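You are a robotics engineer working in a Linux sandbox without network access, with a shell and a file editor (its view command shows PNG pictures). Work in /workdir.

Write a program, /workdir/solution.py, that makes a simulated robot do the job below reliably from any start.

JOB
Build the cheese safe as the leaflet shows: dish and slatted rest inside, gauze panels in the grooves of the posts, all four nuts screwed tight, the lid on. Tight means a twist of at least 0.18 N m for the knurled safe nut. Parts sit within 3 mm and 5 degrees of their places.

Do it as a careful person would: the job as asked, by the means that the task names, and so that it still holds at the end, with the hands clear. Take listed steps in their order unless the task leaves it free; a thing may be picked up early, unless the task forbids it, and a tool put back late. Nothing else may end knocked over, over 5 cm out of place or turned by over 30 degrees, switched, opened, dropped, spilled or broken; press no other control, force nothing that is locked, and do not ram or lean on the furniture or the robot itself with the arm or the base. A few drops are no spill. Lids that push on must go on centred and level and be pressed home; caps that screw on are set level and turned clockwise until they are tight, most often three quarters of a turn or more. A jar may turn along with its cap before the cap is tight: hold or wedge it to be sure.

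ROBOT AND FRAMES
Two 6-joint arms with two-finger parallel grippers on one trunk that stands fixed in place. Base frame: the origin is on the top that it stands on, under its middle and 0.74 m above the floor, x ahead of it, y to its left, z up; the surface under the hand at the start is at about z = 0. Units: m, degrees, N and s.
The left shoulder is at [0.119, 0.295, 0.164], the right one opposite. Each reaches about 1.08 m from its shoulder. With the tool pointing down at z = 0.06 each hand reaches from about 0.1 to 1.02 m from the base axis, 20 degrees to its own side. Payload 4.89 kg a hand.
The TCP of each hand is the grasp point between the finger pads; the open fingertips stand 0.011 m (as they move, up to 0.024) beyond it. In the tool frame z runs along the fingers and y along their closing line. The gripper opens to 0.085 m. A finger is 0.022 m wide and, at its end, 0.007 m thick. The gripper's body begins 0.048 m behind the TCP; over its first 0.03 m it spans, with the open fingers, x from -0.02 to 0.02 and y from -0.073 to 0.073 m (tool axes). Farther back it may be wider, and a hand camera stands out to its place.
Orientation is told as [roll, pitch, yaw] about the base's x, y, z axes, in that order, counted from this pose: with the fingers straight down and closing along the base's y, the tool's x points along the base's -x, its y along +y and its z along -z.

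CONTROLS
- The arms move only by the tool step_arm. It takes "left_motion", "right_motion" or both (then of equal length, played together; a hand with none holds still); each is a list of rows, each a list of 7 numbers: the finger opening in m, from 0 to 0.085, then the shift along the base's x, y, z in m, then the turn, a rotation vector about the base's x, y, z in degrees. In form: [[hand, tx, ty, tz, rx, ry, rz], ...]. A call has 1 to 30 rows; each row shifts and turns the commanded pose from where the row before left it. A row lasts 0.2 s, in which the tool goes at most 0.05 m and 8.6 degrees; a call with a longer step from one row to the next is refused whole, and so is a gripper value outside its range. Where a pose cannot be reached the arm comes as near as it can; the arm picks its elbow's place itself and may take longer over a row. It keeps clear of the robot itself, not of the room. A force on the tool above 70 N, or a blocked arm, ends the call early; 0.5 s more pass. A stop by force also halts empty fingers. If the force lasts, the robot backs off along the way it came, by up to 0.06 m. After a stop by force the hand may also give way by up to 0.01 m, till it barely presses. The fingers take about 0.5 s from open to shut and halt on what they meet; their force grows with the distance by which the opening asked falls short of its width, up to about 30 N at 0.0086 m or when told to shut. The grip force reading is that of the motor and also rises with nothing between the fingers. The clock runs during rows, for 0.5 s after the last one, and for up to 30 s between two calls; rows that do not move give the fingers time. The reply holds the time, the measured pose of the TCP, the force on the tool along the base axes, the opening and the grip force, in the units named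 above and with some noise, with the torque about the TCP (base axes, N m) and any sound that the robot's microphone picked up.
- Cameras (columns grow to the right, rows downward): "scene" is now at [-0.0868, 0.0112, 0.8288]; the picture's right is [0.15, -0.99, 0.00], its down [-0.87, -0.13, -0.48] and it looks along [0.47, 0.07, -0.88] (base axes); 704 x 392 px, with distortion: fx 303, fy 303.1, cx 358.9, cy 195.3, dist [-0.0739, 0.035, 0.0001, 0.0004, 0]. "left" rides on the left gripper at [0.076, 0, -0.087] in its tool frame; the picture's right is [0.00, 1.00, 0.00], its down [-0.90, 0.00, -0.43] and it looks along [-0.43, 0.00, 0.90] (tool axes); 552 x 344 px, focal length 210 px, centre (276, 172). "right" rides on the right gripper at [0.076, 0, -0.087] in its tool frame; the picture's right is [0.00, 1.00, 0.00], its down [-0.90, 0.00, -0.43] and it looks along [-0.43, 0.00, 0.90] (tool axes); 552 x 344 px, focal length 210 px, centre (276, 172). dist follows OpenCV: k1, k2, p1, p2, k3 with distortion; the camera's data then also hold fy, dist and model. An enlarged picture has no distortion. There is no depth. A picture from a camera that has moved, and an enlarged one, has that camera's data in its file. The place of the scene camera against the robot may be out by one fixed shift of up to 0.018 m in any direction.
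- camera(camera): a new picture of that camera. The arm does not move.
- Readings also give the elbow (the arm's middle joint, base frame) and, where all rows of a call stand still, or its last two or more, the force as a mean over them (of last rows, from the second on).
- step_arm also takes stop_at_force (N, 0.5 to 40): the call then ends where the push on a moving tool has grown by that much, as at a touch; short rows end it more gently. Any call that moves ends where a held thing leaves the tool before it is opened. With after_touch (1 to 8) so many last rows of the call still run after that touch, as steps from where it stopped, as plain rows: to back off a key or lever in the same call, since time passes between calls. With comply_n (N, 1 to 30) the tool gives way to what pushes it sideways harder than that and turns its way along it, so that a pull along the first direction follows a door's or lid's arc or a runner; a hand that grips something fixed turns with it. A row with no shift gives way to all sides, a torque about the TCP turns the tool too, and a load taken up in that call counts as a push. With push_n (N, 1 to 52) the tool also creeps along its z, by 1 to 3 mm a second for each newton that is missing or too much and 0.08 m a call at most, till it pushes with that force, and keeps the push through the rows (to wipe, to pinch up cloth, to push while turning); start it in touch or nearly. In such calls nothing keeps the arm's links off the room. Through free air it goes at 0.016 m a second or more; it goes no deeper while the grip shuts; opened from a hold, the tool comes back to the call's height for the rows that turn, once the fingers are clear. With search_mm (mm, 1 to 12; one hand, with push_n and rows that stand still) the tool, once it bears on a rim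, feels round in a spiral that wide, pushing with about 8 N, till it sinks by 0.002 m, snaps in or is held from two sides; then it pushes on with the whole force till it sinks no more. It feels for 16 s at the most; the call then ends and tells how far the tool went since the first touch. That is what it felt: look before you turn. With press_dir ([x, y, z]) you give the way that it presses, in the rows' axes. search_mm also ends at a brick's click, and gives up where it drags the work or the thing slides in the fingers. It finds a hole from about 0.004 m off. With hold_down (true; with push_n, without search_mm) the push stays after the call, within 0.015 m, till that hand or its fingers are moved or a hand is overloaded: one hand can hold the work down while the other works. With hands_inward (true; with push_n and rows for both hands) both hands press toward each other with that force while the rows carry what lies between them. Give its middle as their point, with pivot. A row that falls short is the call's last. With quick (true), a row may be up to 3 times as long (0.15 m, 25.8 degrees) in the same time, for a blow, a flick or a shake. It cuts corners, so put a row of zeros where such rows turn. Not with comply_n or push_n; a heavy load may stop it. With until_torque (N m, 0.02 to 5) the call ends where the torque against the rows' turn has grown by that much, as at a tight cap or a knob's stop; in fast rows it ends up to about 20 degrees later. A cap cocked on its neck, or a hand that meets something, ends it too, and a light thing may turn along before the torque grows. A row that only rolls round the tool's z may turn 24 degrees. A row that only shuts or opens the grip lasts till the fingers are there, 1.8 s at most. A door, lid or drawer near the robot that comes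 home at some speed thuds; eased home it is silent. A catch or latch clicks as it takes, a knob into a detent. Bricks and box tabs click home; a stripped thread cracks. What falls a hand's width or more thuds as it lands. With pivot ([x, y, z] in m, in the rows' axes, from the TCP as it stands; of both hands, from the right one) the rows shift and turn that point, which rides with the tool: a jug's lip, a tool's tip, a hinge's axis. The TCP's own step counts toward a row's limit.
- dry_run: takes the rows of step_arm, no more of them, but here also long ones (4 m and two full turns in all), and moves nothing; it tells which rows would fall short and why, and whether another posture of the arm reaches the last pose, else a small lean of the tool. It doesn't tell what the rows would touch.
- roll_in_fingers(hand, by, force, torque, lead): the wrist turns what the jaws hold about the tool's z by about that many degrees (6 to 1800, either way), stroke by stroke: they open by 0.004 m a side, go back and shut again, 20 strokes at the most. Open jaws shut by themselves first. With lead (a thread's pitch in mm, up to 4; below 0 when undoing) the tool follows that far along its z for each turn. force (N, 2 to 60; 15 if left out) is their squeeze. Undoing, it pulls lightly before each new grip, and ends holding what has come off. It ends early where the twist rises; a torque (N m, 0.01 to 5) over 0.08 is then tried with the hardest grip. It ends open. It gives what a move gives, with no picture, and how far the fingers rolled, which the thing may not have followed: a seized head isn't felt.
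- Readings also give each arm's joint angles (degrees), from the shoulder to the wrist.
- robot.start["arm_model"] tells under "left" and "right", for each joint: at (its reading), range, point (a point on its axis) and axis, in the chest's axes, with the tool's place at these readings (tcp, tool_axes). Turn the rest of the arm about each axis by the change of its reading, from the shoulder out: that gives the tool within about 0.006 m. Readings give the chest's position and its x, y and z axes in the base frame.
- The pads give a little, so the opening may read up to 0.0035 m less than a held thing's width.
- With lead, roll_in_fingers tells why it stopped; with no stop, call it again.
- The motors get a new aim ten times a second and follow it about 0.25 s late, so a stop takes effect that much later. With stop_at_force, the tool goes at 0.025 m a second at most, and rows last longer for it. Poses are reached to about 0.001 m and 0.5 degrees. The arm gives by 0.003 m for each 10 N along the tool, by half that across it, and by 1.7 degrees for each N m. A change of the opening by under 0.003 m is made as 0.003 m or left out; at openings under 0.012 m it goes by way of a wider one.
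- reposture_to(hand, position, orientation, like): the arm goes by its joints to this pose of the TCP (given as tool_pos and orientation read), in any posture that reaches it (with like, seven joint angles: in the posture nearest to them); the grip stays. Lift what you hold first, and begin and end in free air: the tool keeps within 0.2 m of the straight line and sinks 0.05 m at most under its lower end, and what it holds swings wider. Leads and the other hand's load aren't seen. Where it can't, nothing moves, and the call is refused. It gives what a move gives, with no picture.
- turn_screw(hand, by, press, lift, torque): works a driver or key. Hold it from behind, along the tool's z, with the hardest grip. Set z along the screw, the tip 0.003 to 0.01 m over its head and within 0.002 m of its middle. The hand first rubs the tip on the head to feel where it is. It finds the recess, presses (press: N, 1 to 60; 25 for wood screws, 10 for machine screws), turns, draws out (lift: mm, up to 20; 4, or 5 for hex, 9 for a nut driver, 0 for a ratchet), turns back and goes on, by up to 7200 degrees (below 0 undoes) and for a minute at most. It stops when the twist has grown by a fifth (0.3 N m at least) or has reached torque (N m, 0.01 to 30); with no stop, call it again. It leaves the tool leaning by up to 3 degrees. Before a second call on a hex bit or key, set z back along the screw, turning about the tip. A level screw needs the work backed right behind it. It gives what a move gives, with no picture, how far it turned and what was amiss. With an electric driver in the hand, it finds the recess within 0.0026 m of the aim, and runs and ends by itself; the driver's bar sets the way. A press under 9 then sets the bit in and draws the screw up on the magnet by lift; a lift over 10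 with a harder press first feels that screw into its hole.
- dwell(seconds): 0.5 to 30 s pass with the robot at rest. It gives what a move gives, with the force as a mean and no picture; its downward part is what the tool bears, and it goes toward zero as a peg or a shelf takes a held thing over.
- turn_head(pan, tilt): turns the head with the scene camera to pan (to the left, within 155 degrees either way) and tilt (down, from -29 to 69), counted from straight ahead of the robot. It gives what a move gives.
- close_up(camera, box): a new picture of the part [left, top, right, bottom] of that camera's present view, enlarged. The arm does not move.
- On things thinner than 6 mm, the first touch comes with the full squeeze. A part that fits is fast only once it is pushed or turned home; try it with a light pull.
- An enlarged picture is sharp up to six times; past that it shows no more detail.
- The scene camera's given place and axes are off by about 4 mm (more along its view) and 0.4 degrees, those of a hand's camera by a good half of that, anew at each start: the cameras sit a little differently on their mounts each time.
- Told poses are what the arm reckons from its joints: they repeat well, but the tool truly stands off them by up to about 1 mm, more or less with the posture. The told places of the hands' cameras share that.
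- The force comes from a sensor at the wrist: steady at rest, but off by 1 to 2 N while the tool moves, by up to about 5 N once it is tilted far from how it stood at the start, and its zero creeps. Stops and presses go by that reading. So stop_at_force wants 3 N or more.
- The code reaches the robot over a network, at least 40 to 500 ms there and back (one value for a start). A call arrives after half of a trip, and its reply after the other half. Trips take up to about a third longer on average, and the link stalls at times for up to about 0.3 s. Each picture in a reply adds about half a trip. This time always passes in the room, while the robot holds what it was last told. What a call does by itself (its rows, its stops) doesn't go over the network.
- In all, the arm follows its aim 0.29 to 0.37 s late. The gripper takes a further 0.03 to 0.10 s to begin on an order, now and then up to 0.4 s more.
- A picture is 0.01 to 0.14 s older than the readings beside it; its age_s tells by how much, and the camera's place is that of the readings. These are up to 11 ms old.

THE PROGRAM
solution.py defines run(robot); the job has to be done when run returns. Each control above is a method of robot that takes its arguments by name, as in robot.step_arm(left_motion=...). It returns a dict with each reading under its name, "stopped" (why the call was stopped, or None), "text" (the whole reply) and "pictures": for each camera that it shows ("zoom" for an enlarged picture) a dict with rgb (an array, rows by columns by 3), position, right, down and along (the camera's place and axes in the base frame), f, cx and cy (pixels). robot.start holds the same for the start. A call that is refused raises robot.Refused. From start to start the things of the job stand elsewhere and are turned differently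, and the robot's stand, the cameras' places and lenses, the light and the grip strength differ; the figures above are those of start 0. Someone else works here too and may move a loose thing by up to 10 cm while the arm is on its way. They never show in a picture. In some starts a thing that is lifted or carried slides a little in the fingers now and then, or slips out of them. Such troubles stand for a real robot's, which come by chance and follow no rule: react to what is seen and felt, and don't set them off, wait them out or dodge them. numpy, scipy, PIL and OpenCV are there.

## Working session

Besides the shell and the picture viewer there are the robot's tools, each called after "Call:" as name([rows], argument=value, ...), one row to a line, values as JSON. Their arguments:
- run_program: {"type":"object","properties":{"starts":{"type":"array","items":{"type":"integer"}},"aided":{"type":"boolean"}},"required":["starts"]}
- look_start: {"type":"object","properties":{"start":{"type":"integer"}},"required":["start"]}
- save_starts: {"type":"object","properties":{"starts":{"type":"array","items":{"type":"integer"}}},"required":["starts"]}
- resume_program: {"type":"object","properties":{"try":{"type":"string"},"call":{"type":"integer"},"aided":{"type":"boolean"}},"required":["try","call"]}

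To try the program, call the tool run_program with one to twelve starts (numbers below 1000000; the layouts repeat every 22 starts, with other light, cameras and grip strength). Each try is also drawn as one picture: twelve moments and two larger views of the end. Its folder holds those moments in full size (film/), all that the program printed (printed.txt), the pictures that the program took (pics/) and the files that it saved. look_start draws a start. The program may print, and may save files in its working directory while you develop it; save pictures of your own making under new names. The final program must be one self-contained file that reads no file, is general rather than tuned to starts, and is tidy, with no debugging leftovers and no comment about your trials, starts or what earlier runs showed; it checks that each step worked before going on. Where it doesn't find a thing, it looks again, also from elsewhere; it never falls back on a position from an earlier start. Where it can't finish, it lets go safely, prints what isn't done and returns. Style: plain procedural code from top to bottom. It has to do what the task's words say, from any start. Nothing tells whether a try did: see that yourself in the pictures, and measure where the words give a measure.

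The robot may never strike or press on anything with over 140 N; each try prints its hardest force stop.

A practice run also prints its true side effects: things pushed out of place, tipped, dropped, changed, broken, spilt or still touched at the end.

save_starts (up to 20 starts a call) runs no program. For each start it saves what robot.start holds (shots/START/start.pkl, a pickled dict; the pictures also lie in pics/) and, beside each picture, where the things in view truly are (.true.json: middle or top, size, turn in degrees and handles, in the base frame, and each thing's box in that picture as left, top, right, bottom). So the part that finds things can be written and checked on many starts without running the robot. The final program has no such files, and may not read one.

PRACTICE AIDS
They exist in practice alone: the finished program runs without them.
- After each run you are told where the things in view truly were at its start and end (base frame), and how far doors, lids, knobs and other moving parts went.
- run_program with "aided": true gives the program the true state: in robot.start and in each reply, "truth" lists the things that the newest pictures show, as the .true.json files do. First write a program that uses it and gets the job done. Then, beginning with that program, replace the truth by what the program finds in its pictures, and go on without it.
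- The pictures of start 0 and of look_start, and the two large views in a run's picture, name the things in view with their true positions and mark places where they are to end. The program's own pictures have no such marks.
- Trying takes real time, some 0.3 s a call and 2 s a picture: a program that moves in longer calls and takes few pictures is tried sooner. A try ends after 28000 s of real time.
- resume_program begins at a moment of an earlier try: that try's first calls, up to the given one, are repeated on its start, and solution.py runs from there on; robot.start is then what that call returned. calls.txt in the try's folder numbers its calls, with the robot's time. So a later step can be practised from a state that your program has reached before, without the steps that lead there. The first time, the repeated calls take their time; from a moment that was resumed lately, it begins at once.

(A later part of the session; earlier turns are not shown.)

```bash
cd /workdir; cat src/e_find.py
```

```text
# ---------------------------------------------------------------- looking

TABLE = (0.0, 0.75, -0.6, 0.72)
GOOD = 0.36

# For each kind: the height that it usually stands at, how far it may then lean, and the turns that look different.
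STANDS = {
    "safe": (0.0, 0.15, range(0, 180, 3)), "dish": (0.004, 10.0, [0]), "rest": (0.004, 4.0, range(0, 180, 4)),
    "post": (TRAY_TOP, 1.0, range(0, 360, 10)), "long": (TRAY_TOP, 1.0, range(0, 180, 3)),
    "short": (TRAY_TOP, 1.0, range(0, 180, 3)), "frame": (0.018, 0.5, range(0, 180, 3)),
    "lid": (TRAY_TOP, 1.0, range(0, 180, 3)), "nut": (0.004, 6.0, [0]), "rack": (0.0, 0.15, range(0, 360, 3)),
}


def angle_between(a, b):
    return np.degrees(np.arccos(np.clip(unit(a) @ unit(b), -1, 1)))


def view_is_free(hand, T, target, ignore):
    eye = (T @ CAMERA)[:3, 3]
    arms = [p for p in (posture(hand, T), posture(OTHER[hand], tool(OTHER[hand]))) if p]
    spheres = np.vstack([np.vstack(arm_spheres(p)) for p in arms] + [moved(tool(OTHER[hand]), hand_spheres(OPEN))])
    others = solids_of([name for name in things if name not in ignore])
    return sphere_gap(beads(target, eye, 0.01, 12)[:-3], spheres) > 0 and not hidden(eye, target[None], others)[0]


def look_at(hand, target, distance, earlier=(), ignore=()):
    """Brings a hand's camera to where it sees the target, from another side than in the earlier pictures."""
    roll, options = posture(hand, tool(hand))["roll"], []
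    for farther, lean, yaw in itertools.product((0, 0.05), (10, -12, 34, 52), range(-180, 180, 20)):
        T = viewpoint(target, distance + farther, yaw, lean)
        p, ray = posture(hand, T), (T @ CAMERA)[:3, 3] - target
        if p and all(angle_between(ray, camera_of(pic)[:3, 3] - target) > 21 for pic in earlier):
            cost = abs(p["roll"] - roll) / 120 + abs(p["roll"]) / 300 + abs(lean - 10) / 40 + 30 * farther
            options.append((cost + 5 * (not view_is_free(hand, T, target, ignore)), T))
    for _, T in sorted(options, key=lambda option: option[0]):
        way = clearance(hand, [T]) > 0.015 and route(hand, T)
        if way and is_taken(hand, way):
            return send(hand, way)
    return False


def fits(kind, T, pics, slack, ignore=(), **options):
    """The part's pose in the pictures and how sure that is, which is less where the colour is not the part's."""
    T, share = fit(kind, T, pics, slack, ignore=ignore, **options)
    colour = max(colour_share(kind, T, pic, ignore) for pic in pics)
    log("   fit", kind, show(T), "share %.2f" % share, now.get("weak"), "colour %.2f" % colour, "zoom %.1f" % (pics[-1]["f"] / FOCAL))
    return T, share * min(0.6 + 0.7 * colour, 1.0)


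def slack_of(kind, shift, lean):
    """How far the pose of a part that stands about upright may be off."""
    spin = 0.001 if kind in ROUND else min(np.degrees(shift / np.abs(SHAPES[kind]["points"][:, 0]).max()), 6)
    return shift, shift, min(shift, 0.0006 + 0.0006 * lean), lean, 0.1 if kind in PANELS else lean, spin


def measure(hand, name, shift):
    """Fits a thing in a close picture near its known pose. Returns the picture, or None when the thing is not there."""
    kind, T = things[name]["kind"], things[name]["pose"]
    pic = picture(hand, bounds(kind, T, 0.004 + 2 * shift))
    slack = slack_of(kind, shift, 0.7 if kind in ROUND else STANDS[kind][1]) if tilt_of(T) < 5 else (0.0012,) * 3 + (0.7,) * 3
    T, share = fits(kind, T, [pic], slack, [name], axes=T[:3, :3])
    if share < GOOD:
        return None
    things[name]["pose"] = T
    return pic


def spot(hand, kind, pic, area):
    """Searches an area of a picture for an upright thing and checks the best matches in close pictures."""
    height, lean, yaws = STANDS[kind]
    slack = slack_of(kind, 0.003, lean)
    matches = [fits(kind, T, [pic], slack) for T in search(kind, pic, area, pose(height * Z), yaws)]
    for T, share in sorted(matches, key=lambda match: -match[1]):
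        if share > 0.7 * GOOD:
            close = picture(hand, bounds(kind, T, 0.012))
            T, share = fits(kind, T, [close], slack)
            if share > GOOD + 0.05:
                now["first seen"][kind] = close
                return note(kind, kind, T)


def area_round(place, radius):
    return (max(place[0] - radius, TABLE[0]), min(place[0] + radius, TABLE[1]),
            max(place[1] - radius, TABLE[2]), min(place[1] + radius, TABLE[3]))


def two_views(hand, name, kind, place, radius, distance):
    """Pictures a place from two sides."""
    corners, pics = place + (radius + 0.8 * size_of(kind)) * np.array(list(itertools.product((-1, 1), (-1, 1), (-0.3, 0.3)))), []
    for _ in range(2):
        if look_at(hand, place, distance, pics, [name]):
            pics.append(picture(hand, corners))
    return pics


def look_alikes(kind, T):
    """A pose of a part, and the other poses that are easily taken for it: a nut's, turned over or on its side."""
    if kind != "nut":
        return [T]
    sideways = [pose(middle_of(kind, T), turn(yaw * Z) @ turn(90 * Y)) @ pose(-NUT_H / 2 * Z) for yaw in range(0, 360, 30)]
    return [T, T @ NUT_TURNED_OVER] + sideways


def identify(name, kind, pics, place, radius):
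    """The likeliest pose of a part round a place, any way up, and how sure that is."""
    if not pics:
        return None, 0.0
    options, others = [], solids_of([other for other in things if other not in (name, "cloth")])
    for T in look_alikes(kind, hunt(kind, pics, place, radius, [name])):
        if len(options) > 1 and max(option[1] for option in options) > 0.56:
            break
        for shift, lean in ((0.003, 7) if kind == "nut" else (0.002, 5), (0.002, 2)):
            T, share = fits(kind, T, pics, (shift,) * 3 + (lean,) * 3, [name])
        gap = solid_gap(moved(T, part_spheres(kind)), others)
        log("option", show(T), "%.2f gap %.1f" % (share, gap * 1e3))
        options.append((share - 25 * np.clip(abs(gap), 0.0015, 0.005), share, T))
    _, share, T = max(options, key=lambda option: option[0])
    if kind in OVERTURNS and T[2, 2] < 0:
        T = T @ OVERTURNS[kind]
    if kind in ROUND:
        T[:3, :3] = turn(np.degrees(np.arctan2(T[1, 2], T[0, 2])) * Z) @ turn(tilt_of(T) * Y)
    if tilt_of(T) < 8:
        level, level_share = fits(kind, pose(T[:3, 3], yaw=yaw_of(T)), pics, (0.002,) * 3 + (0.01, 0.01, 1), [name])
        T, share = (level, level_share) if level_share > share - 0.04 else (T, share)
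    log("inspected", name, len(pics), show(T), "%.2f" % share, "hunt %.2f" % now["hunt"][0])
    keep_pics(name, pics, now.get("keep"))  # dev
    built = [middle_of(kind, things["safe"]["pose"] @ there) for other, there in now["built"].values() if other == kind]
    return T, share * all(np.linalg.norm(middle_of(kind, T) - middle) > 0.015 for middle in built)


def confirm(hand, name):
    """Looks closely at a thing that is thought to lie at its noted place, and forgets it when it is not there."""
    kind = things[name]["kind"]
    place = middle_of(kind, things[name]["pose"])
    T, share = identify(name, kind, two_views(hand, name, kind, place, 0.02, 0.135 + 1.3 * size_of(kind)), place, 0.02)
    if share < GOOD + 0.06:
        del things[name]
        return False
    for other in [n for n in things if things[n]["kind"] == kind and apart(things[n]["pose"], T)[0] < 0.02]:
        del things[other]
    note(name, kind, T)
    return True


def guesses(name, kind, pics, place):
    """Poses round a place at which these pictures may show a part, the likeliest first."""
    spots = [spot for pic in pics for spot in brass_spots(pic, area_round(place, 0.2))] if kind == "nut" else []
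    log("spots", np.round(spots, 3).tolist())
    twice = [(a + b) / 2 for a, b in itertools.combinations(spots, 2) if np.linalg.norm(a - b) < 0.02]
    once = [a for a in spots if all(np.linalg.norm(a - b) > 0.02 for b in twice)]
    T, share = identify(name, kind, pics, place, 0.13)
    return [pose(spot * (1, 1, 0)) for spot in twice] + [T] * int(share > 0.8 * GOOD) + [pose(spot * (1, 1, 0)) for spot in once[:2]]


def locate(name, kind, near):
    """Looks for a thing round a place, and then over the table in ever wider circles."""
    things.pop(name, None)
    near = np.array([near[0], near[1], 0.03])
    cells = [np.array([x, y, 0.03]) for x in (0.12, 0.32, 0.52) for y in np.arange(-0.48, 0.7, 0.2)]
    cells = [cell for cell in sorted(cells, key=lambda cell: np.linalg.norm(cell - near)) if np.linalg.norm(cell - near) < 0.5]
    for place in [near] + cells:
        if now["working"] is None or SIDE[now["working"]] * place[1] < -0.12 and not any(now["held"].values()):
            work_with("left" if place[1] > 0 else "right")
        for T in guesses(name, kind, two_views(now["working"], name, kind, place, 0.13, 0.33), place):
            note(name, kind, T)
            if confirm(now["working"], name):
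                return
    raise Trouble("the %s was not found" % name)


def lookout(hand, target):
    """A high tool pose from which the camera sees the target, with the arm's first joint as it stands."""
    wrist = now["foot"][hand] + turn(posture(hand, tool(hand))["pan"] * Z) @ (0.38, -SIDE[hand] * OFFSET, 0.63)
    R = DOWN
    for _ in range(4):
        eye = wrist + R @ (CAMERA[:3, 3] + WRIST * Z)
        R = swing(DOWN @ CAMERA[:3, :3] @ unit([0, -0.25, 1]), unit(target - eye)) @ DOWN
    return pose(wrist + WRIST * R[:, 2], R)


def survey(hand, wanted, area):
    """Looks over an area from above, without swinging the shoulder across things that are not yet known."""
    middle = np.array([area[0] + area[1], area[2] + area[3], 0.06]) / 2
    for offset in ((0, 0, 0), (-0.12, 0, 0), (0.12, 0, 0), (0, 0.15, 0), (0, -0.15, 0)):
        send(hand, arc(hand, tool(hand), lookout(hand, middle + offset)) or [])
        pic = picture(hand)
        for name in wanted:
            if name not in things:
                spot(hand, name, pic, area)
        if all(name in things for name in wanted):
            return pic
    raise Trouble("the %s was not found" % " and the ".join(name for name in wanted if name not in things))


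def note_cloth(pic):
    """Notes a heap of blue cloth as a hill of cylinders, so that the arms keep off it."""
    cell = 0.004
    grid, uv, shown = ground_grid(pic, TABLE[:2] + (TABLE[2] - 0.15, 0.0), 0.02, cell)
    mask = np.uint8((sample(likeness(pic, "blue"), uv) > 0.15) & shown)
    count, labels, sizes, _ = cv2.connectedComponentsWithStats(cv2.morphologyEx(mask, cv2.MORPH_CLOSE, np.ones((5, 5))))
    heaps = [k for k in range(1, count) if sizes[k, 4] * cell ** 2 > 0.008]
    if not heaps:
        return
    rim = max(cv2.findContours(np.uint8(labels == max(heaps, key=lambda k: sizes[k, 4])), cv2.RETR_EXTERNAL, cv2.CHAIN_APPROX_NONE)[0], key=len)
    depth = cv2.distanceTransform(cv2.drawContours(0 * mask, [rim], 0, 1, -1), cv2.DIST_L2, 5) * cell
    solids = []
    for inset, height in ((0.004, 0.03), (0.025, 0.065), (0.045, 0.10), (0.06, 0.13)):
        left = depth - inset
        for _ in range(6 if inset < 0.01 else 2):
            i, j = np.unravel_index(left.argmax(), left.shape)
            if left[i, j] > 0.004:
                solids.append(cylinder(*grid[i, j, :2], left[i, j], 0, height))
                left = cv2.circle(left, (int(j), int(i)), int(left[i, j] / cell), 0, -1)
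    SHAPES["cloth"] = shape(solids)
    note("cloth", "cloth", np.eye(4))


def brass_spots(pic, area):
    """The middles of the nut-sized brass patches that a picture shows in the area, but for those of known things."""
    cell = 0.0015
    grid, uv, shown = ground_grid(pic, area, 0.013, cell)
    brass = np.float32((sample(likeness(pic, "brass") - likeness(pic, "wood"), uv) > 0.1) & shown)
    disc = cv2.getStructuringElement(cv2.MORPH_ELLIPSE, (17, 17))
    filled, spots = cv2.filter2D(brass, -1, disc / disc.sum()), []
    while filled.max() > 0.35 and len(spots) < 8:
        i, j = np.unravel_index(filled.argmax(), filled.shape)
        near = np.linalg.norm(grid - grid[i, j], axis=2) < 0.018
        spots.append(grid[near & (brass > 0)].mean(0))
        filled[np.linalg.norm(grid - spots[-1], axis=2) < 0.023] = 0
    known = solids_of([name for name in things if things[name]["kind"] in ("nut", "safe")])
    return [spot for spot in spots if not hidden(camera_of(pic)[:3, 3], spot[None], known)[0]]


def calibrate(hand):
    """Finds how the camera sits on its hand, from views of the base with the hand rolled, and from a touch on it."""
    above, pics = things["safe"]["pose"][:3, 3] + 0.25 * Z, []
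    pan = posture(hand, pose(above, DOWN))["pan"]
    for roll in (-120, 120, 0):
        T = pose(above, pointing(pan + roll))
        way = route(hand, T)
        if way:
            travel(hand, T, way)
            pics.append(measure(hand, "safe", 0.003))
    if len(pics) < 2 or None in pics:
        raise Trouble("the %s camera has no good view of the base" % hand)
    base, _ = fits("safe", things["safe"]["pose"], pics, (0.003, 0.003, 0.002, 0.1, 0.1, 1.0), ["safe"], calibrate=True)
    things["safe"]["pose"] = base
    touches = [base @ pose((0.042 * side, 0, BASE_TOP + tip_reach(0)), pointing(yaw)) for side in (1, -1) for yaw in (90, -90)]
    touch = max(touches, key=lambda T: min(clearance(hand, [raised(T, h) for h in (0.01, 0.08, 0.15)], 0.0), 0.012) - apart(T, tool(hand))[1] / 1e5)
    set_grip(hand, 0.0)
    travel(hand, raised(touch, 0.018))
    if creep(hand, raised(touch, -0.015)):
        raise Trouble("the %s hand did not feel the base" % hand)
    error = tool(hand)[2, 3] - touch[2, 3]
    send(hand, line(tool(hand), raised(touch, 0.15), 0.03), still=0)
    if abs(error) > 0.014:
        raise Trouble("the %s hand felt the base at a wrong height" % hand)
    things["safe"]["pose"] = raised(base, error)
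    now["mount"][hand] = inverse(CAMERA) @ pose(-error * Z) @ CAMERA @ now["mount"][hand]
    log("mount", hand, show(now["mount"][hand]), len(pics), "touch error %.1f" % (error * 1e3), show(things["safe"]["pose"]))
```

```bash
cd /workdir; cat src/f_hand.py
```

```text
# ---------------------------------------------------------------- choosing a grasp

ANY_WAY, STEEPEST = range(0, 360, 20), 72
LEANS = [0] + [sign * lean for lean in (15, 28, 40, 52, 65, 80, 95, 110, 125, 140, 155, 170) for sign in (-1, 1)]

# For each kind: points between the pads, how far the fingertips go beyond them, the part's width there,
# the opening for the approach, and the hand's possible turns about the part.
GRIPS = {
    "dish": ([(0, 0, 0.0145)], 0.006, 0.042, 0.058, ANY_WAY),
    "rest": ([(0, 0, 0.040)], 0.007, 0.018, 0.026, (0, 180)),
    "post": ([(0, 0, 0.102)], 0.010, 0.024, 0.040, (0, 90, 180, 270)),
    "long": ([(0, 0, 0.101)], 0.009, 0.006, 0.022, (0, 180)),
    "short": ([(0, 0, 0.101)], 0.009, 0.006, 0.022, (0, 180)),
    "frame": ([(0, 0.0625, 0.006), (0, -0.0625, 0.006)], 0.008, 0.035, 0.043, (0, 180)),
    "lid": ([(0, 0, 0.036)], 0.010, 0.026, 0.044, (0, 90, 180, 270)),
    "nut": ([(0, 0, 0.0105)], 0.0075, 0.0265, 0.038, ANY_WAY),
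}


def grasp_pose(kind, point, yaw, lean, back=0.0):
    """The tool's pose in the part's axes."""
    _, beyond, width, _, _ = GRIPS[kind]
    R = pointing(yaw, lean)
    beyond -= back + 0.008 * min(abs(np.sin(np.radians(lean))), 0.6)
    return pose(turn(yaw * Z) @ point - (tip_reach(width) - beyond) * R[:, 2], R)


def backed_off(T, by):
    """A tool pose farther up, in a direction that keeps the fingers on either side of what is between them."""
    return shifted(T, by * unit(Z - T[2, 1] * T[:3, 1]))


def awkwardness(hand, T):
    """The cost of a tool pose: nothing for fingers down with the last joint in its middle, without end when out of reach."""
    lean = angle_between(T[:3, 2], -Z)
    p = lean < STEEPEST and posture(hand, T)
    return lean / 50 + abs(p["roll"]) / 400 if p and abs(p["roll"]) < ROLL_LIMIT - 8 else np.inf


def cramp(hand, T, width, rise, ignore):
    """The cost of little room round the hand at a pose and on its way up from there; without end where it would touch."""
    room = clearance(hand, [T], width, ignore, load=False) + 0.01
    if room > 0.0105:
        room = min(room, clearance(hand, [backed_off(T, h) for h in (0.02, rise / 2, rise)], width, ignore, load=False) + 0.004)
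    return max(0.02 - room, 0) * 60 if room > 0.0105 else np.inf


def best_place(hand, kind, grasp, places, rise):
    """Of a part's possible places, the number of the one that the hand reaches best with this grasp, and its cost."""
    best = (np.inf, None)
    for cost, k in sorted((awkwardness(hand, place @ grasp), k) for k, place in enumerate(places)):
        if cost < best[0]:
            best = min(best, (cost + cramp(hand, places[k] @ grasp, GRIPS[kind][2] + 0.009, rise, []), k), key=lambda b: b[0])
    return best


def can_reach(hand, T):
    """Whether the hand has a clear way to a grasp."""
    way = route(hand, backed_off(T, 0.04))
    return way is not None and is_taken(hand, way + [backed_off(T, -0.002)])


def plan_grasp(hand, name, places, rise):
    """The best grasp with which the hand can both take the part where it is and set it in one of these places, or None."""
    kind = things[name]["kind"]
    points, _, _, wide, yaws = GRIPS[kind]
    parts = [things[name]["pose"]] + ([things[name]["pose"] @ OVERTURNS[kind]] if kind in OVERTURNS else [])
    body, queue = placed(SHAPES[kind]["solids"], np.eye(4)), []
    for part, point, yaw, lean, back in itertools.product(parts, points, yaws, LEANS, (0, 0.0025, 0.005)):
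        grasp = grasp_pose(kind, point, yaw, lean, back)
        blind = kind == "long" and lean > -15
        to_take = awkwardness(hand, part @ grasp) + 150 * back + lean / 500 + 1.5 * blind
        to_set = min(angle_between(place[:3, :3] @ grasp[:3, 2], -Z) for place in places[:4]) if to_take < np.inf else 90
        if to_set < STEEPEST:
            heapq.heappush(queue, (to_take + to_set / 50, len(queue), to_take, grasp, part))
    while queue and queue[0][0] < np.inf:
        cost, number, to_take, grasp, part = heapq.heappop(queue)
        if to_take is None:
            log("plan", name, "cost %.2f" % cost, show(grasp @ pose(R=DOWN)))
            if can_reach(hand, part @ grasp):
                things[name]["pose"] = part
                return grasp
        elif solid_gap(moved(grasp, hand_spheres(wide)), body) > 0.0005:
            cost = to_take + cramp(hand, part @ grasp, wide, 0.06, [name])
            if cost < np.inf:
                heapq.heappush(queue, (cost + best_place(hand, kind, grasp, places, rise)[0], number, None, grasp, part))
    return None


# ---------------------------------------------------------------- taking and setting down

def side_view(hand, name):
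    """The idle hand's picture of a held part, set right by where that camera sees the safe. None when it does not see it."""
    safe = things["safe"]["pose"]
    seen, share = fits("safe", safe, [picture(OTHER[hand], bounds("safe", safe, 0.008))], (0.002,) * 3 + (0.15,) * 3, ["safe"])
    if share < 0.8 * GOOD:
        return None
    pic = picture(OTHER[hand], bounds(things[name]["kind"], things[name]["pose"], 0.015))
    pic["told"] = safe @ inverse(seen) @ pic["told"]
    log("side view", show(inverse(safe) @ seen), "%.2f" % share)
    return pic


def measure_held(hand):
    """Finds how the part sits between the fingers, over the safe: about as before, or, where it has slid, anew."""
    held = now["held"][hand]
    name = held["name"]
    kind, before = things[name]["kind"], things[name]["pose"]
    pics = [pic for pic in (picture(hand, bounds(kind, before, 0.008)), side_view(hand, name)) if pic]
    T, sag, spin = tool(hand), 1.2 if kind in ("frame", "lid") else 0.4, 1.5 if kind == "lid" else 0.3
    options = {"axes": T[:3, :3], "about": apply(T, (0, 0, 0.012))}
    part, share = fits(kind, before, pics, (0.001, 0.0005, 0.001, sag, sag, spin), [name], **options)
    slid, slid_share = fits(kind, before, pics, (0.003, 0.0005, 0.004, sag, 4.0, spin), [name], **options)
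    log("held", name, show(inverse(T) @ part @ inverse(held["pose"])), "%.2f" % share, "wide", show(inverse(T) @ slid @ inverse(held["pose"])), "%.2f" % slid_share, "SLID" * int(slid_share > share + 0.03))
    if slid_share > share + (0.03 if len(pics) > 1 else 0.1):
        part, share = slid, slid_share
    if share > 0.8 * GOOD:
        held["pose"], things[name]["pose"] = inverse(T) @ part, part
    keep_pics(name, pics)  # dev


def pick(hand, name, grasp):
    """Takes a part with this grasp, after a last look from just above it."""
    _, _, width, wide, _ = GRIPS[things[name]["kind"]]
    set_grip(hand, wide)
    first = things[name]["pose"]
    travel(hand, backed_off(first @ grasp, 0.04))
    seen = measure(hand, name, 0.003)
    if seen and apart(first, things[name]["pose"])[0] > 0.0015:
        send(hand, line(tool(hand), backed_off(things[name]["pose"] @ grasp, 0.04)))
        seen = measure(hand, name, 0.0015)
    if not seen:
        raise Trouble("the %s is not where it was" % name)
    part = things[name]["pose"]
    send(hand, line(tool(hand), backed_off(part @ grasp, 0.036)), still=1)
    if not creep(hand, part @ grasp, 0.003, 5.0):
        send(hand, [backed_off(tool(hand), 0.0012)])
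    arrived = apart(tool(hand), part @ grasp)[0] < 0.0045
    log("at grasp", name, arrived, show(inverse(part @ grasp) @ tool(hand)), state(hand))
    if arrived:
        set_grip(hand, 0.0)
        log("closed", state(hand))
    if not arrived or abs(opening(hand) + 0.0008 - width) > 0.0028:
        set_grip(hand, wide)
        send(hand, line(tool(hand), backed_off(part @ grasp, 0.04), 0.01))
        raise Trouble("the fingers did not get hold of the %s" % name)
    between = inverse(tool(hand)) @ part
    between[1, 3] -= apply(between, grasp[:3, 3])[1]
    now["held"][hand] = {"name": name, "pose": between, "width": width, "from": part}
    lift_clear(hand)


def let_go(hand, rise=0.04):
    """Opens the fingers a little and draws them off upward."""
    now["held"][hand] = None
    set_grip(hand, opening(hand) + 0.009)
    send(hand, line(tool(hand), backed_off(tool(hand), rise), 0.012))


def spare_places(name, landings):
    """Poses in which a part can rest on the free ground between the robot and the safe."""
    kind, places = things[name]["kind"], []
    others = solids_of([other for other in things if other not in (name, "table")])
    for x, y, yaw, R in itertools.product((0.18, 0.25), (0, -0.1, 0.1), range(0, 360, 45), landings):
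        T = pose(R=turn(yaw * Z) @ R)
        corners = bounds(kind, T, 0)
        T = shifted(T, (x, y + site()[1], -corners[:, 2].min()) - corners.mean(0) * (1, 1, 0))
        if solid_gap(moved(T, part_spheres(kind)), others) > 0.02:
            places.append(T)
    return places


def put_down(hand, wanted=()):
    """Sets the held part down: at a wanted pose, or where it came from, or on free ground, or else right below."""
    held = now["held"][hand]
    for place in [*wanted, held["from"], *spare_places(held["name"], LANDINGS), None]:
        if place is None:
            creep(hand, raised(tool(hand), -tool(hand)[2, 3]), 0.004, 4.0)
            break
        goal = place @ inverse(held["pose"])
        way = clearance(hand, [raised(goal, 0.03)]) > 0 and (route(hand, raised(goal, 0.03)) or detour(hand, raised(goal, 0.03)))
        if way:
            travel(hand, raised(goal, 0.03), way)
            creep(hand, raised(goal, -0.004), 0.003, 4.0)
            break
    let_go(hand)


# ---------------------------------------------------------------- setting a part into the safe

def aim(hand, place, height):
    """The tool pose that has the held part at this height over its place in the safe."""
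    return raised(things["safe"]["pose"] @ place, height) @ inverse(now["held"][hand]["pose"])


def miss(hand, place):
    """Where the held part stands against its place, in the place's axes."""
    return inverse(things["safe"]["pose"] @ place) @ things[now["held"][hand]["name"]]["pose"]


def line_up(hand, place, height):
    """Holds the part over its place, measuring both the safe and the part."""
    travel(hand, aim(hand, place, height + 0.012))
    if measure(hand, "safe", 0.002) is None:
        raise Trouble("the safe is not where it was")
    measure_held(hand)
    send(hand, line(tool(hand), aim(hand, place, height)))
    measure(hand, "safe", 0.001)
    measure_held(hand)
    log("lined up", show(miss(hand, place)), "safe", show(things["safe"]["pose"]))


def sink(hand, place, height):
    """Lowers the held part through free air or along its guides, going on past a light rub."""
    for limit in (8.0, 10.0, 12.0):
        if creep(hand, aim(hand, place, height), 0.005, limit) or miss(hand, place)[2, 3] < height + 0.003:
            return True
    return False


def wiggle(hand, place, radius):
    """Presses lightly and feels round in a spiral."""
    pressed, turns = aim(hand, place, miss(hand, place)[2, 3] - 0.0022), np.arange(28) * np.pi / 5
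    send(hand, [shifted(pressed, radius * min(a / 8, 1) * np.array([np.cos(a), np.sin(a), 0])) for a in turns] + [pressed], still=1)


def enter(hand, place, entry):
    """Lowers the held part past the height where it meets a rim; where it lands on the rim, it feels round for the way in."""
    below = max(entry - 0.007, -0.002)
    for radius in (0.0018, 0.0024, 0.003, 0.004, None):
        through = creep(hand, aim(hand, place, below), 0.0015)
        log("entry %.0f radius" % (entry * 1e3), radius, through, show(miss(hand, place)), state(hand))
        if through or miss(hand, place)[2, 3] < entry - min(0.0032, 0.55 * entry):
            return True
        if radius is None:
            return False
        if radius > 0.002:
            send(hand, [aim(hand, place, entry + 0.004)])
            measure_held(hand)
            creep(hand, aim(hand, place, below), 0.0015)
        wiggle(hand, place, radius)


def enter_grooves(hand, place, entry):
    """Sets a panel's one corner in its groove, draws that post outward with it, and swings the other corner down.

    It feels from side to side as it goes.
    """
    held = now["held"][hand]
    end = np.sign(apply(inverse(held["pose"]), CAMERA[:3, 3])[0])
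    corner = end * SHAPES[things[held["name"]]["kind"]]["solids"][0, 3] * X
    tilt = np.degrees(0.005 / abs(corner[0]))

    def held_at(inset, depth, slope, sway):
        part = pose(corner + (-end * inset, sway, entry - depth), turn(end * slope * Y)) @ pose(-corner)
        return things["safe"]["pose"] @ place @ part @ inverse(held["pose"])

    sways = 0.002 * np.sin(np.arange(1, 25) * np.pi / 4)
    first = [held_at(0.0022, depth, tilt, sway) for depth, sway in zip(np.linspace(-0.0015, 0.005, 24), sways)]
    over = [held_at(inset, 0.005, tilt, 0) for inset in (0.001, 0, -0.0008, -0.0015)]
    second = [held_at(-0.0015, 0.005 + 0.002 * t, tilt * (1 - t), sway) for t, sway in zip(np.linspace(0.2, 1, 24), sways)]
    down = [held_at(inset, 0.008, 0, 0) for inset in (-0.0008, 0)]
    ok = send(hand, line(tool(hand), held_at(0.0022, -0.003, tilt, 0), 0.005) + first + over + second + down, still=1, stop_at_force=8.0)
    log("swung", ok, show(miss(hand, place)), state(hand))
    ok = ok and creep(hand, aim(hand, place, entry - 0.02), 0.002, 5.0)
    log("in grooves", ok, show(miss(hand, place)), state(hand))
    if not ok:  # dev
        keep_pics("stuck", [picture(hand, bounds("safe", things["safe"]["pose"], 0.008)), picture(OTHER[hand], bounds(things[held["name"]]["kind"], things[held["name"]]["pose"], 0.015))])  # dev
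    return ok


def lower(hand, place, entries):
    """Lowers the held part into its place, slowly at the heights where it enters something."""
    is_panel = things[now["held"][hand]["name"]]["kind"] in PANELS
    for entry in entries:
        if is_panel and not enter_grooves(hand, place, entry):
            return False
        if not is_panel and not (sink(hand, place, entry + 0.003) and enter(hand, place, entry)):
            return False
    if miss(hand, place)[2, 3] > 0.006 and not sink(hand, place, 0.004):
        return False
    for limit in (4.0, 8.0):
        creep(hand, aim(hand, place, -0.006), limit=limit)
        log("seated", show(miss(hand, place)), state(hand))
        if miss(hand, place)[2, 3] < 0.003:
            return True
        wiggle(hand, place, 0.0015)
    return False


def sits_in(hand, name, place):
    """Whether a picture, from here or from elsewhere, shows the part within a small distance of its place."""
    kind, pics = things[name]["kind"], []
    lean, spin = 0.25 if kind in ("post", *PANELS) else 1.0, 0.001 if kind in ROUND else 1.0
    for _ in range(3):
        measure(hand, "safe", 0.0015)
        there = things["safe"]["pose"] @ place
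        pics.append(picture(hand, bounds(kind, there, 0.008)))
        T, share = fits(kind, there, pics[-1:], (0.001, 0.001, 0.002, lean, lean, spin), [name], axes=there[:3, :3])
        log("placed", name, show(inverse(there) @ T), "%.2f" % share)
        if share > GOOD and np.linalg.norm(middle_of(kind, T) - middle_of(kind, there)) < 0.003 and apart(T, there)[1] < 5:
            things[name]["pose"] = T
            return True
        if len(pics) == 3 or not look_at(hand, middle_of(kind, there), 0.14 + 1.3 * size_of(kind), pics, [name, "safe"]):
            return False


def spin_down(hand, angle):
    """Runs a loose nut down its rod in long strokes of the wrist, ending early where it turns stiffly."""
    wide = now["grip"][hand]
    while angle > 100:
        first, axis = posture(hand, tool(hand))["roll"], tool(hand)[:3, 2]
        forth = [[0.016, 0, 0, 0, 0, 0, 0], [0.016, 0, 0, -0.001, 0, 0, 0]] + [[0.016, 0, 0, 0, *(STROKE / 13 * axis).tolist()]] * 13
        stopped = take_in(now["robot"].step_arm(**{hand + "_motion": forth}, until_torque=0.12))["stopped"]
        turned = first - posture(hand, tool(hand))["roll"]
        log("stroke", "%.0f" % turned, stopped, state(hand))
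        angle -= max(turned, 100)
        if stopped and "left the tool" not in stopped:
            return
        if angle > 100:
            back = [[wide, 0, 0, 0, 0, 0, 0], [wide, 0, 0, 0.001, 0, 0, 0]] + [[wide, 0, 0, 0, *(-turned / 13 * axis).tolist()]] * 13
            take_in(now["robot"].step_arm(**{hand + "_motion": back}))


def round_nut(hand, seat, roll):
    """Brings the open fingers down round the nut on a rod, with the arm's last joint at this angle."""
    set_grip(hand, 0.036)
    grasps = [grasp_pose("nut", (0, 0, 0.0105), yaw, 0, 0.004) for yaw in range(0, 360, 4)]
    grasp = min(grasps, key=lambda grasp: abs(posture(hand, things["safe"]["pose"] @ seat @ grasp)["roll"] - roll))
    travel(hand, raised(things["safe"]["pose"] @ seat @ grasp, 0.03))
    if not measure(hand, "safe", 0.002):
        raise Trouble("the safe is not where it was")
    goal = things["safe"]["pose"] @ seat @ grasp
    send(hand, line(tool(hand), raised(goal, 0.022)), still=0)
    creep(hand, goal, 0.004, 6.0)
    log("at nut", show(inverse(goal) @ tool(hand)), state(hand))


def screw_tight(hand, name, place):
    """Turns a nut that sits on its rod down onto the frame, until it is tight there. Returns its place."""
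    seat = raised(place, -NUT_REST)
    round_nut(hand, seat, STROKE / 2)
    spin_down(hand, 6 * STROKE)
    for torque in TWISTS:
        reply = take_in(now["robot"].roll_in_fingers(hand=hand, by=720, force=25, torque=torque, lead=1000 * PITCH))
        log("rolled", reply.get("fingers rolled"), reply["stopped"], state(hand), reply.get("sound") or "")
        set_grip(hand, 0.04)
        send(hand, line(tool(hand), raised(tool(hand), 0.025), 0.015), still=1)
        if "torque asked for" in (reply["stopped"] or "") and sits_in(hand, name, seat):
            return seat
        round_nut(hand, seat, 0)
    raise Trouble("the %s did not get tight" % name)


def build_in(name, place):
    """Makes a part that sits in its place a piece of the safe's shape."""
    now["built"][name] = (things.pop(name)["kind"], place)
    SHAPES["safe"] = merged([("base", np.eye(4)), *now["built"].values()])
```

```bash
cd /workdir; cat src/g_steps.py src/z_run.py exp/devlog.py build.sh dev.py lg.sh
```

```text
# ---------------------------------------------------------------- getting ready

def note_rack(rack):
    note("rack", "tray", rack)
    for k, (kind, T) in enumerate(RACK):
        note("%s %d" % (kind, k), kind, rack @ T)


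def look_round():
    """Finds the base and both trays, and notes what the arms must keep off."""
    for hand in HANDS:
        straighten(hand)
        send(hand, line(tool(hand), raised(tool(hand), 0.39 - tool(hand)[2, 3])), still=0)
    pic = survey("right", ("safe", "frame", "lid"), (0.08, 0.5, -0.45, 0.25))
    tray = things["frame"]["pose"][:3, 3] * (1, 1, 0) - 0.056 * X
    note("tray", "tray", pose(tray))
    note("leaflet", "leaflet", pose(tray + (0.16, -0.075, 0)))
    note("furniture", "beyond", pose(tray + (0.335, 0.335, 0)))
    note_cloth(pic)
    for k, place in enumerate(brass_spots(pic, area_round(tray, 0.33))):
        note("nut %d" % k, "nut", pose(place * (1, 1, 0)))
    pic = survey("left", ("rack",), (0.15, 0.55, 0.15, 0.6))
    note_rack(things["rack"]["pose"])
    for name in ("rest", "dish"):
        spot("left", name, pic, area_round(things["rack"]["pose"][:3, 3] + 0.1 * X, 0.35))


def sliding_way(grasp, goal):
    """The clearest way along which the right hand can slide the base to the goal, and how much room it has."""
    start, best = things["safe"]["pose"], (-1.0, None)
    now["held"]["right"] = {"name": "safe", "pose": inverse(grasp), "width": 0.043}
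    for share, turned in ((0.5, 0.5), (0.7, 0.0), (0.25, 0.0), (0.25, 1.0), (0.0, 0.0)):
        place = start[:3, 3] + (goal - start)[:3, 3] * (share, 1, 0)
        between = pose(place, turn(turned * wrap(yaw_of(goal) - yaw_of(start)) * Z) @ start[:3, :3])
        way = line(start @ grasp, between @ grasp, 0.012, 4.0) + line(between @ grasp, goal @ grasp, 0.012, 4.0)
        rooms = np.minimum([clearance("right", [T], 0.044, ["table"]) for T in [start @ grasp] + way], 0.015)
        best = max(best, (rooms.min() - min(rooms[0], 0) + 0.1 * rooms.mean(), way), key=lambda b: b[0])
    now["held"]["right"] = None
    return best


def draw_base_out():
    """Slides the base to the site."""
    for _ in range(4):
        base = things["safe"]["pose"]
        goal = pose(site() + base[2, 3] * Z, yaw=90 + 180 * np.round((yaw_of(base) - 90) / 180))
        if apart(base, goal)[0] < 0.03 and apart(base, goal)[1] < 15:
            return
        options = []
        for side in (1, -1):
            for yaw in (90, -90):
                grasp = pose((side * 0.0412, 0, 0.038), pointing(yaw))
                if cramp("right", base @ grasp, 0.044, 0.15, ["safe"]) < 0.5:
                    options.append((sliding_way(grasp, goal)[0] - abs(posture("right", base @ grasp)["roll"]) / 1e5, grasp))
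        room, grasp = max(options, key=lambda option: option[0], default=(-1, None))
        log("drag room", room)
        if room < -0.004:
            raise Trouble("there is no room to slide the base out")
        set_grip("right", 0.047)
        travel("right", raised(base @ grasp, 0.15))
        if measure("right", "safe", 0.002):
            base = things["safe"]["pose"]
            send("right", line(tool("right"), raised(base @ grasp, 0.14)), still=0)
            if creep("right", raised(base @ grasp, 0.01), 0.005, 6.0):
                creep("right", raised(base @ grasp, -0.0005))
                log("in slot", show(inverse(base) @ tool("right")), state("right"))
                if tool("right")[2, 3] < base[2, 3] + 0.04:
                    set_grip("right", 0.0)
                    grasp = inverse(base) @ tool("right")
                    if opening("right") > 0.038:
                        send("right", sliding_way(grasp, goal)[1] or [], stop_at_force=25.0)
                        things["safe"]["pose"] = tool("right") @ inverse(grasp)
                    set_grip("right", 0.046)
            send("right", line(tool("right"), raised(tool("right"), 0.19 - tool("right")[2, 3]), 0.02))
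        if not measure("right", "safe", 0.003):
            locate("safe", "safe", things["safe"]["pose"][:3, 3])
    raise Trouble("the base could not be slid out")


def prepare(hand, names):
    """Calibrates a hand's camera, and corrects the poses of the things that it has found before."""
    work_with(hand)
    try:
        calibrate(hand)
    except Trouble as trouble:
        log("TROUBLE", trouble)
        locate("safe", "safe", things["safe"]["pose"][:3, 3])
        calibrate(hand)
    for name in names:
        if name in things:
            pics = [now["first seen"].pop(name)]
            things[name]["pose"], _ = fit(name, things[name]["pose"], pics, (0.004,) * 3 + (0.3,) * 3, ignore=list(things))
            log("refit", name, show(things[name]["pose"]), "%.2f" % _)


def get_ready():
    look_round()
    prepare("right", ("frame", "lid"))
    draw_base_out()
    prepare("left", ("rack", "rest"))
    note_rack(things["rack"]["pose"])
    now["first seen"].clear()  # dev


# ---------------------------------------------------------------- the steps of the leaflet

# For each kind, in the leaflet's order: the hand that sets it in, its places in the safe, its turns that are all
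# the same there, and the heights over its place at which it enters something.
STEPS = {
    "dish": ("left", [pose(SEAT * Z)], ANY_WAY, [0.005]),
    "rest": ("left", [pose(SEAT * Z)], (0, 180), [0.005]),
    "post": ("left", [pose((x, y, SEAT), yaw=yaw) for (x, y), yaw in zip(CORNERS, (180, 270, 0, 90))], (0,), [0.144, 0.121, 0.005]),
    "long": ("left", [pose((0, y, BASE_TOP)) for y in (-0.062, 0.062)], (0, 180), [0.111]),
    "short": ("left", [pose((x, 0, BASE_TOP), yaw=90) for x in (-0.095, 0.095)], (0, 180), [0.111]),
    "frame": ("right", [pose(0.131 * Z)], (0, 180), [0.028, 0.004]),
    "nut": ("right", [pose((x, y, 0.143 + NUT_REST)) for x, y in CORNERS], ANY_WAY, [0.016 - NUT_REST]),
    "lid": ("right", [pose(0.135 * Z)], (0, 180), [0.008]),
}


def free_places(kind):
    _, places, turns, _ = STEPS[kind]
    return [place @ pose(yaw=yaw) for place in places for yaw in turns
            if all(other != kind or apart(place, taken)[0] > 0.01 for other, taken in now["built"].values())]


def take_for(name, places, rise):
    """Takes a part with a hand that can bring it to one of these places. Returns that hand and the place's number."""
    kind = things[name]["kind"]
    for hand in (STEPS[kind][0], OTHER[STEPS[kind][0]]):
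        work_with(hand)
        grasp = plan_grasp(hand, name, places, rise) if places else None
        if grasp is not None:
            pick(hand, name, grasp)
            return hand, best_place(hand, kind, grasp, places, rise)[1]
    return None, None


def restack(name):
    """Sets a part that cannot go straight into the safe down anew: upright, or failing that on its side."""
    for landings in (LANDINGS[:1], LANDINGS[2:]):
        places = [] if things[name]["kind"] in PANELS else spare_places(name, landings)
        hand, number = take_for(name, places, 0.04)
        if hand:
            return put_down(hand, [places[number]] + sorted(places, key=lambda place: apart(place, places[number])[1]))
    if not things.pop("cloth", None):
        raise Trouble("no hand can take the %s" % name)


def set_in(name):
    """Takes a part from where it lies and sets it into a free place of the safe. Returns that place, or None."""
    kind = things[name]["kind"]
    places, entries = free_places(kind), STEPS[kind][3]
    hand, number = take_for(name, [things["safe"]["pose"] @ place for place in places], entries[0] + 0.03)
    if hand is None:
        return restack(name)
    place = places[number]
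    for _ in range(6 if kind in PANELS else 3):
        line_up(hand, place, entries[0] + 0.014)
        checkpoint(name + " lined up", place=place)
        if lower(hand, place, entries):
            if kind == "lid":
                creep(hand, aim(hand, place, -0.008), 0.001, 12.0)
            let_go(hand)
            return place if sits_in(hand, name, place) else None
        creep(hand, aim(hand, place, entries[0] + 0.02), 0.005, 20.0)
    raise Trouble("the %s did not go in" % name)


def regain(name):
    """After a mishap: frees the hand and finds the safe again. Returns the part's place if it has ended up in one."""
    hand = now["working"]
    if now["held"][hand]:
        lift_clear(hand)
        put_down(hand)
    set_grip(hand, 0.04)
    lift_clear(hand)
    if not (look_at(hand, middle_of("safe", things["safe"]["pose"]), 0.3, ignore=["safe", name]) and measure(hand, "safe", 0.004)):
        locate("safe", "safe", things["safe"]["pose"][:3, 3])
    last = inverse(things["safe"]["pose"]) @ things[name]["pose"]
    place = min(free_places(things[name]["kind"]), key=lambda place: np.dot(apart(place, last), (1, 1e-4)))
    return place if np.hypot(*(place - last)[:2, 3]) < 0.015 and sits_in(now["working"], name, place) else None


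def next_part(kind):
    """The name of the next loose part of a kind, with its pose known."""
    hand = STEPS[kind][0]
    work_with(hand)
    for name in sorted((name for name in things if things[name]["kind"] == kind), key=lambda name: things[name]["pose"][1, 3]):
        if name in things and (kind not in ROUND or confirm(hand, name)):
            return name
    name = "%s %d" % (kind, 10 + len(now["built"]))
    locate(name, kind, things["rack"]["pose"][:3, 3] + 0.23 * X if hand == "left" else things["tray"]["pose"][:3, 3] - 0.2 * X)
    return name


def install(kind):
    """Sets one part of a kind into the safe, starting anew from wherever it is when something goes wrong."""
    name = next_part(kind)
    for _ in range(7):
        try:
            place = set_in(name)
        except Trouble as trouble:
            log("TROUBLE", trouble)
            checkpoint("trouble " + name)
            if "no hand" in str(trouble):
                raise
            place = regain(name)
        if place is not None:
            build_in(name, screw_tight(now["working"], name, place) if kind == "nut" else place)
            checkpoint(name + " done")
            return
        locate(name, kind, middle_of(kind, things[name]["pose"]))
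    raise Trouble("the %s could not be set in" % name)


def finish():
    """Puts back what is still held and takes both hands clear."""
    for hand in sorted(HANDS, key=lambda hand: hand != now["working"]):
        try:
            if now["held"][hand]:
                lift_clear(hand)
                put_down(hand)
            if "rack" in things:
                park(hand)
        except (Trouble, now["robot"].Refused) as trouble:
            print("The %s hand could not be cleared: %s." % (hand, trouble))


def run(robot):
    robot = Counting(robot)  # dev
    begin(robot)
    to_do = [kind for kind, (_, places, _, _) in STEPS.items() for _ in places]
    try:
        get_ready()
        checkpoint("ready")
        while to_do:
            install(to_do[0])
            to_do.pop(0)
        print("The cheese safe is built.")
    except (Trouble, robot.Refused) as trouble:
        log(traceback.format_exc())
        checkpoint("failed")
        print("Stopped because %s. Not yet in place: %s." % (trouble, ", ".join(to_do)))
    finish()
import pickle, base64, zlib, time, traceback
LOG = open("log.txt", "w")
T0 = time.time()
def log(*a):
    print("%6.1f" % now["reply"].get("clock", 0), *a, *(["wall %.0f cpu %.0f" % (time.time() - T0, time.process_time())] if a[0] == "CHECKPOINT" else []), file=LOG, flush=True)
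def show(T):
    return "[%.1f %.1f %.1f | %.1f %.1f %.1f]" % (*(T[:3, 3] * 1e3), *Rotation.from_matrix(T[:3, :3]).as_euler("xyz", degrees=True))
def state(h):
    r = now["reply"]
    return "tool %s F %s T %s w %.4f g %.0f" % (show(tool(h) @ pose(R=DOWN)), r[h + "_force"], r[h + "_torque"], r[h + "_grip_width"], r[h + "_grasp_force"])
class Counting:
    def __init__(s, r, n=0): s.r, s.n, s.start, s.Refused = r, n, r.start, r.Refused
    def __getattr__(s, k):
        def f(**kw):
            s.n += 1
            out = getattr(s.r, k)(**kw)
            s.last = out
            return out
        return f
def checkpoint(label, **extra):
    n = now["robot"].n
    log("CHECKPOINT", label, "call", n)
    pickle.dump(dict(things=things, now={k: v for k, v in now.items() if k not in ("robot", "reply")}, reply={k: v for k, v in now["reply"].items() if k != "pictures"}, cloth=SHAPES.get("cloth"), extra=extra, n=n), open("cp_%d.pkl" % n, "wb"))
def restore(robot, blob):
    d = pickle.loads(zlib.decompress(base64.b64decode(blob)))
    things.clear(); things.update(d["things"]); now.clear(); now.update(d["now"]); now.update(robot=Counting(robot, d["n"]), reply=d["reply"])
    if d["cloth"]: SHAPES["cloth"] = d["cloth"]
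    SHAPES["safe"] = merged([("base", np.eye(4)), *now["built"].values()])
    return d["extra"]
def guarded(f):
    try: f()
    except Exception as e:
        log(traceback.format_exc()); print("FAILED", repr(e)); checkpoint("failed")
KEPT = [0]
def keep_pics(name, pics, force=False):
    if not (force or name[:4] in ("long", "shor", "stuc")): return
    KEPT[0] += 1
    out = []
    for pic in pics:
        q = {k: v for k, v in pic.items() if k not in ("log", "blurred", "tints")}
        q["jpg"] = cv2.imencode(".jpg", np.clip(np.exp(pic["log"]) - 8 + 0.5, 0, 255).astype(np.uint8)[:, :, ::-1], [1, 95])[1]
        out.append(q)
    f = "k_%03d_%s.pkl" % (KEPT[0], name.replace(" ", ""))
    pickle.dump(dict(pics=out, things=things, now={k: v for k, v in now.items() if k not in ("robot", "reply")}, reply={k: v for k, v in now["reply"].items() if k != "pictures"}, cloth=SHAPES.get("cloth"), extra=name), open(f, "wb"))
    log("kept", f)
#!/bin/bash
# usage: build.sh [experiment file]; with CP=path/to/cp.pkl the state is embedded as BLOB. Without arguments: final file.
cat src/[a-y]_*.py > core0.py
cat core0.py exp/devlog.py | sed 's/^LOG = open("log.txt", "w")/import sys; LOG = sys.stdout/' > core.py
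if [ -n "$1" ]; then
  cat core0.py exp/devlog.py "$@" > solution.py
  if [ -n "$CP" ]; then python3 -c "
import sys,base64,zlib
print('BLOB = %r' % base64.b64encode(zlib.compress(open('$CP','rb').read())))" >> solution.py; fi
else cat core0.py src/z_run.py | grep -v -E '^\s*(log|checkpoint)\(|# dev$' > solution.py; fi
python3 -m py_compile solution.py
import json,cv2,numpy as np,glob,os
def load(path):
    path=path.replace('.png','')
    d=json.load(open(path+'.json'))
    d={k:(np.array(v) if isinstance(v,list) else v) for k,v in d.items()}
    d['rgb']=cv2.imread(path+'.png')[:,:,::-1].copy()
    return d
def back(pic,uv,z):
    uv=np.atleast_2d(np.array(uv,float))
    r=pic['along']+((uv[:,:1]-pic['cx'])*pic['right']+(uv[:,1:]-pic['cy'])*pic['down'])/pic['f']
    return pic['position']+r*((z-pic['position'][2])/r[:,2:])
def proj(pic,P):
    d=np.asarray(P,float)-pic['position']; z=d@pic['along']
    return np.stack([pic['cx']+pic['f']*(d@pic['right'])/z, pic['cy']+pic['f']*(d@pic['down'])/z],-1)
def rect(pic,c,ex,ey,w,h,res,grid=None):
    """picture on the plane through c spanned by ex (right), ey (down); w,h,res,grid in mm"""
    X,Y=np.meshgrid(np.arange(-w/2,w/2,res),np.arange(-h/2,h/2,res))
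    P=np.array(c)+X[...,None]*1e-3*np.array(ex)+Y[...,None]*1e-3*np.array(ey)
    uv=proj(pic,P).astype(np.float32)-0.5
    im=cv2.remap(pic['rgb'][:,:,::-1],uv[...,0],uv[...,1],cv2.INTER_CUBIC)
    if grid:
        H,W=im.shape[:2]
        for k in range(-int(w/2/grid),int(w/2/grid)+1):
            x=int(round((k*grid+w/2)/res)); 
            for y in range(-int(h/2/grid),int(h/2/grid)+1): cv2.circle(im,(x,int(round((y*grid+h/2)/res))),1,(255,255,0) if (k%5 or y%5) else (0,0,255),-1)
    return im
import core,pickle
def setup(start=0):
    class Rb: pass
    r=Rb(); r.start=pickle.load(open('/workdir/shots/0/start.pkl','rb')); core.begin(r)
def lpic(path,hand,width=0.085,tool=None):
    d=load(path); p=core.as_picture(hand,d); p['tool']=p['told']@core.inverse(core.CAMERA) if tool is None else tool; p['width']=width; p['rgb']=d['rgb']; return p
def truth(s):
    T={}
    for ss in (s%22,s%22+22):
      for c in ('scene','left','right'):
        try: L=json.load(open(f'/workdir/shots/{ss}/pics/000_{c}.true.json'))['things']
        except: continue
        for t in L:
            if t['centre'] not in [u['centre'] for u in T.get(t['name'],[])]: T.setdefault(t['name'],[]).append(t)
    return T
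def draw(pic,items,scale=2,im=None):
    if im is None:
        im=np.clip(np.exp(pic['log'])-8,0,255).astype(np.uint8)[:,:,::-1]
        im=cv2.resize(im,None,fx=scale,fy=scale,interpolation=cv2.INTER_CUBIC)
    for k,(kind,T) in enumerate(items):
        P,_=core.edges_in_view(kind,T,pic,core.solids_of([]))
        for u in (core.project(pic,P)+0.5)*scale-0.5: 
            x,y=int(round(u[0])),int(round(u[1])); im[y,x]=[(255,255,0),(255,0,255),(0,255,0),(0,0,255)][k%4]
            if scale>=2: im[y,x+1]=im[y,x]
    return im
def grid(ims,cols):
    h=max(i.shape[0] for i in ims);w=max(i.shape[1] for i in ims); rows=(len(ims)+cols-1)//cols
    M=np.zeros((rows*h,cols*w,3),np.uint8)
    for k,i in enumerate(ims): M[k//cols*h:k//cols*h+i.shape[0],k%cols*w:k%cols*w+i.shape[1]]=i
    return M
def rect2(pic,T,c,ex,ey,w,h,res,grid=10):
    """rectified view on a plane given in the part's frame (mm), with a grid"""
    X,Y=np.meshgrid(np.arange(-w/2,w/2,res),np.arange(-h/2,h/2,res))
    P=core.apply(T,np.array(c)*1e-3+X[...,None]*1e-3*np.array(ex)+Y[...,None]*1e-3*np.array(ey))
    uv=core.project(pic,P).astype(np.float32)
    im=cv2.remap(np.ascontiguousarray(pic['rgb'][:,:,::-1]),uv[...,0],uv[...,1],cv2.INTER_CUBIC)
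    for k in range(-int(w/2/grid),int(w/2/grid)+1):
        for y in range(-int(h/2/grid),int(h/2/grid)+1): cv2.circle(im,(int(round((k*grid+w/2)/res)),int(round((y*grid+h/2)/res))),1,(255,255,0) if (k%5 or y%5) else (0,0,255),-1)
    return im
def prof(pic,T,a,b,along=(0,0,0),n=3):
    """edge positions (mm along a->b) in the part's frame"""
    a,b=np.array(a)*1e-3,np.array(b)*1e-3; L=np.linalg.norm(b-a); t=np.arange(0,L,0.0001)
    c=0
    for k in np.linspace(-1,1,9):
        P=core.apply(T,a+t[:,None]*(b-a)/L+k*np.array(along)*1e-3); c=c+core.sample(core.blurred(pic,0.8),core.project(pic,P)[None])[0]/9
    g=np.linalg.norm(np.gradient(c,axis=0),axis=1)*10
    i=[k for k in range(3,len(g)-3) if g[k]==g[max(0,k-5):k+6].max()]
    i=sorted(sorted(i,key=lambda k:-g[k])[:n]); ax=np.argmax(np.abs(b-a))
    return [(round(float((a+t[k]*(b-a)/L)[ax]*1e3),1),round(float(g[k]),2)) for k in i]
KIND={'cheese safe base':'base','grooved safe post':'post','long gauze panel':'long','short gauze panel':'short','little vinegar dish':'dish','slatted cheese rest':'rest','safe top frame':'frame','cheese safe lid':'lid','knurled safe nut':'nut'}
def tposes(s):
    out=[]
    for n,L in truth(s).items():
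        if n in KIND:
            for t in L:
                if any(k==KIND[n] and np.linalg.norm(T[:2,3]-t['centre'][:2])<.004 for k,T,_ in out): continue
                out.append((KIND[n],core.pose((*t['centre'][:2],t['centre'][2]-t['size'][2]/2),yaw=t['yaw']),t['tilt']))
    return out
def rpics(run,s):
    out=[]
    for f in sorted(glob.glob(f'/workdir/runs/{run}_start{s}/pics/*.png')):
        if '/000_' in f: continue
        d=json.load(open(f[:-4]+'.json')); out.append(f)
    return out
def lcp(path):
    d=pickle.load(open(path,'rb')); setup()
    core.things.clear(); core.things.update(d['things']); r=core.now['reply']; core.now.update(d['now']); core.now['reply']=d.get('reply',r)
    if d['cloth']: core.SHAPES['cloth']=d['cloth']
    core.SHAPES['safe']=core.merged([('base',np.eye(4)),*core.now['built'].values()])
    return d['extra']
def ldata(d):
    cps=sorted(glob.glob(d+'/cp_*.pkl'),key=lambda f:int(f.split('_')[-1][:-4])); lcp(cps[-1])
    D=pickle.load(open(d+'/data.pkl','rb')); G={}
    for e in D:
        p=e['pic']; p['log']=np.log(p['rgb'].astype(np.float32)+8); p['blurred']={}
        e['truth']=e['truth']['things'] if isinstance(e['truth'],dict) else e['truth']
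        G.setdefault(e['label'],[]).append(e)
    return G
def use(e):
    core.things.clear(); core.things.update({n:t for n,t in e['things'].items() if not n.startswith(('junk','brass'))})
    if e['table'] is not None: core.now['table',e['pic']['hand']]=e['table']
def lk(path):
    lcp(path); P=pickle.load(open(path,'rb'))['pics']
    for p in P:
        p['rgb']=cv2.imdecode(p['jpg'],1)[:,:,::-1].copy(); p['log']=np.log(p['rgb'].astype(np.float32)+8); p['blurred']={}
    return P
#!/bin/bash
# lg.sh run start [from-pattern] : log without the fit lines
grep -v '   fit ' runs/$1_start$2/log.txt | sed -E -e 's/stopped in row/row/; s/the force on the tool changed by as much as was asked; *(the *)?[a-z]*/touch/; s/ w 0\.0([0-9]{3}) g [0-9]+/ w\1/' ${NT:+-e 's/tool \[[^]]*\] //'} | awk -v p="$3" 'p==""||f||$0~p{f=1;print}' | grep -v -E '^  +[A-Za-z^~]|^Trace|^$' | cut -c1-${W:-200}
```

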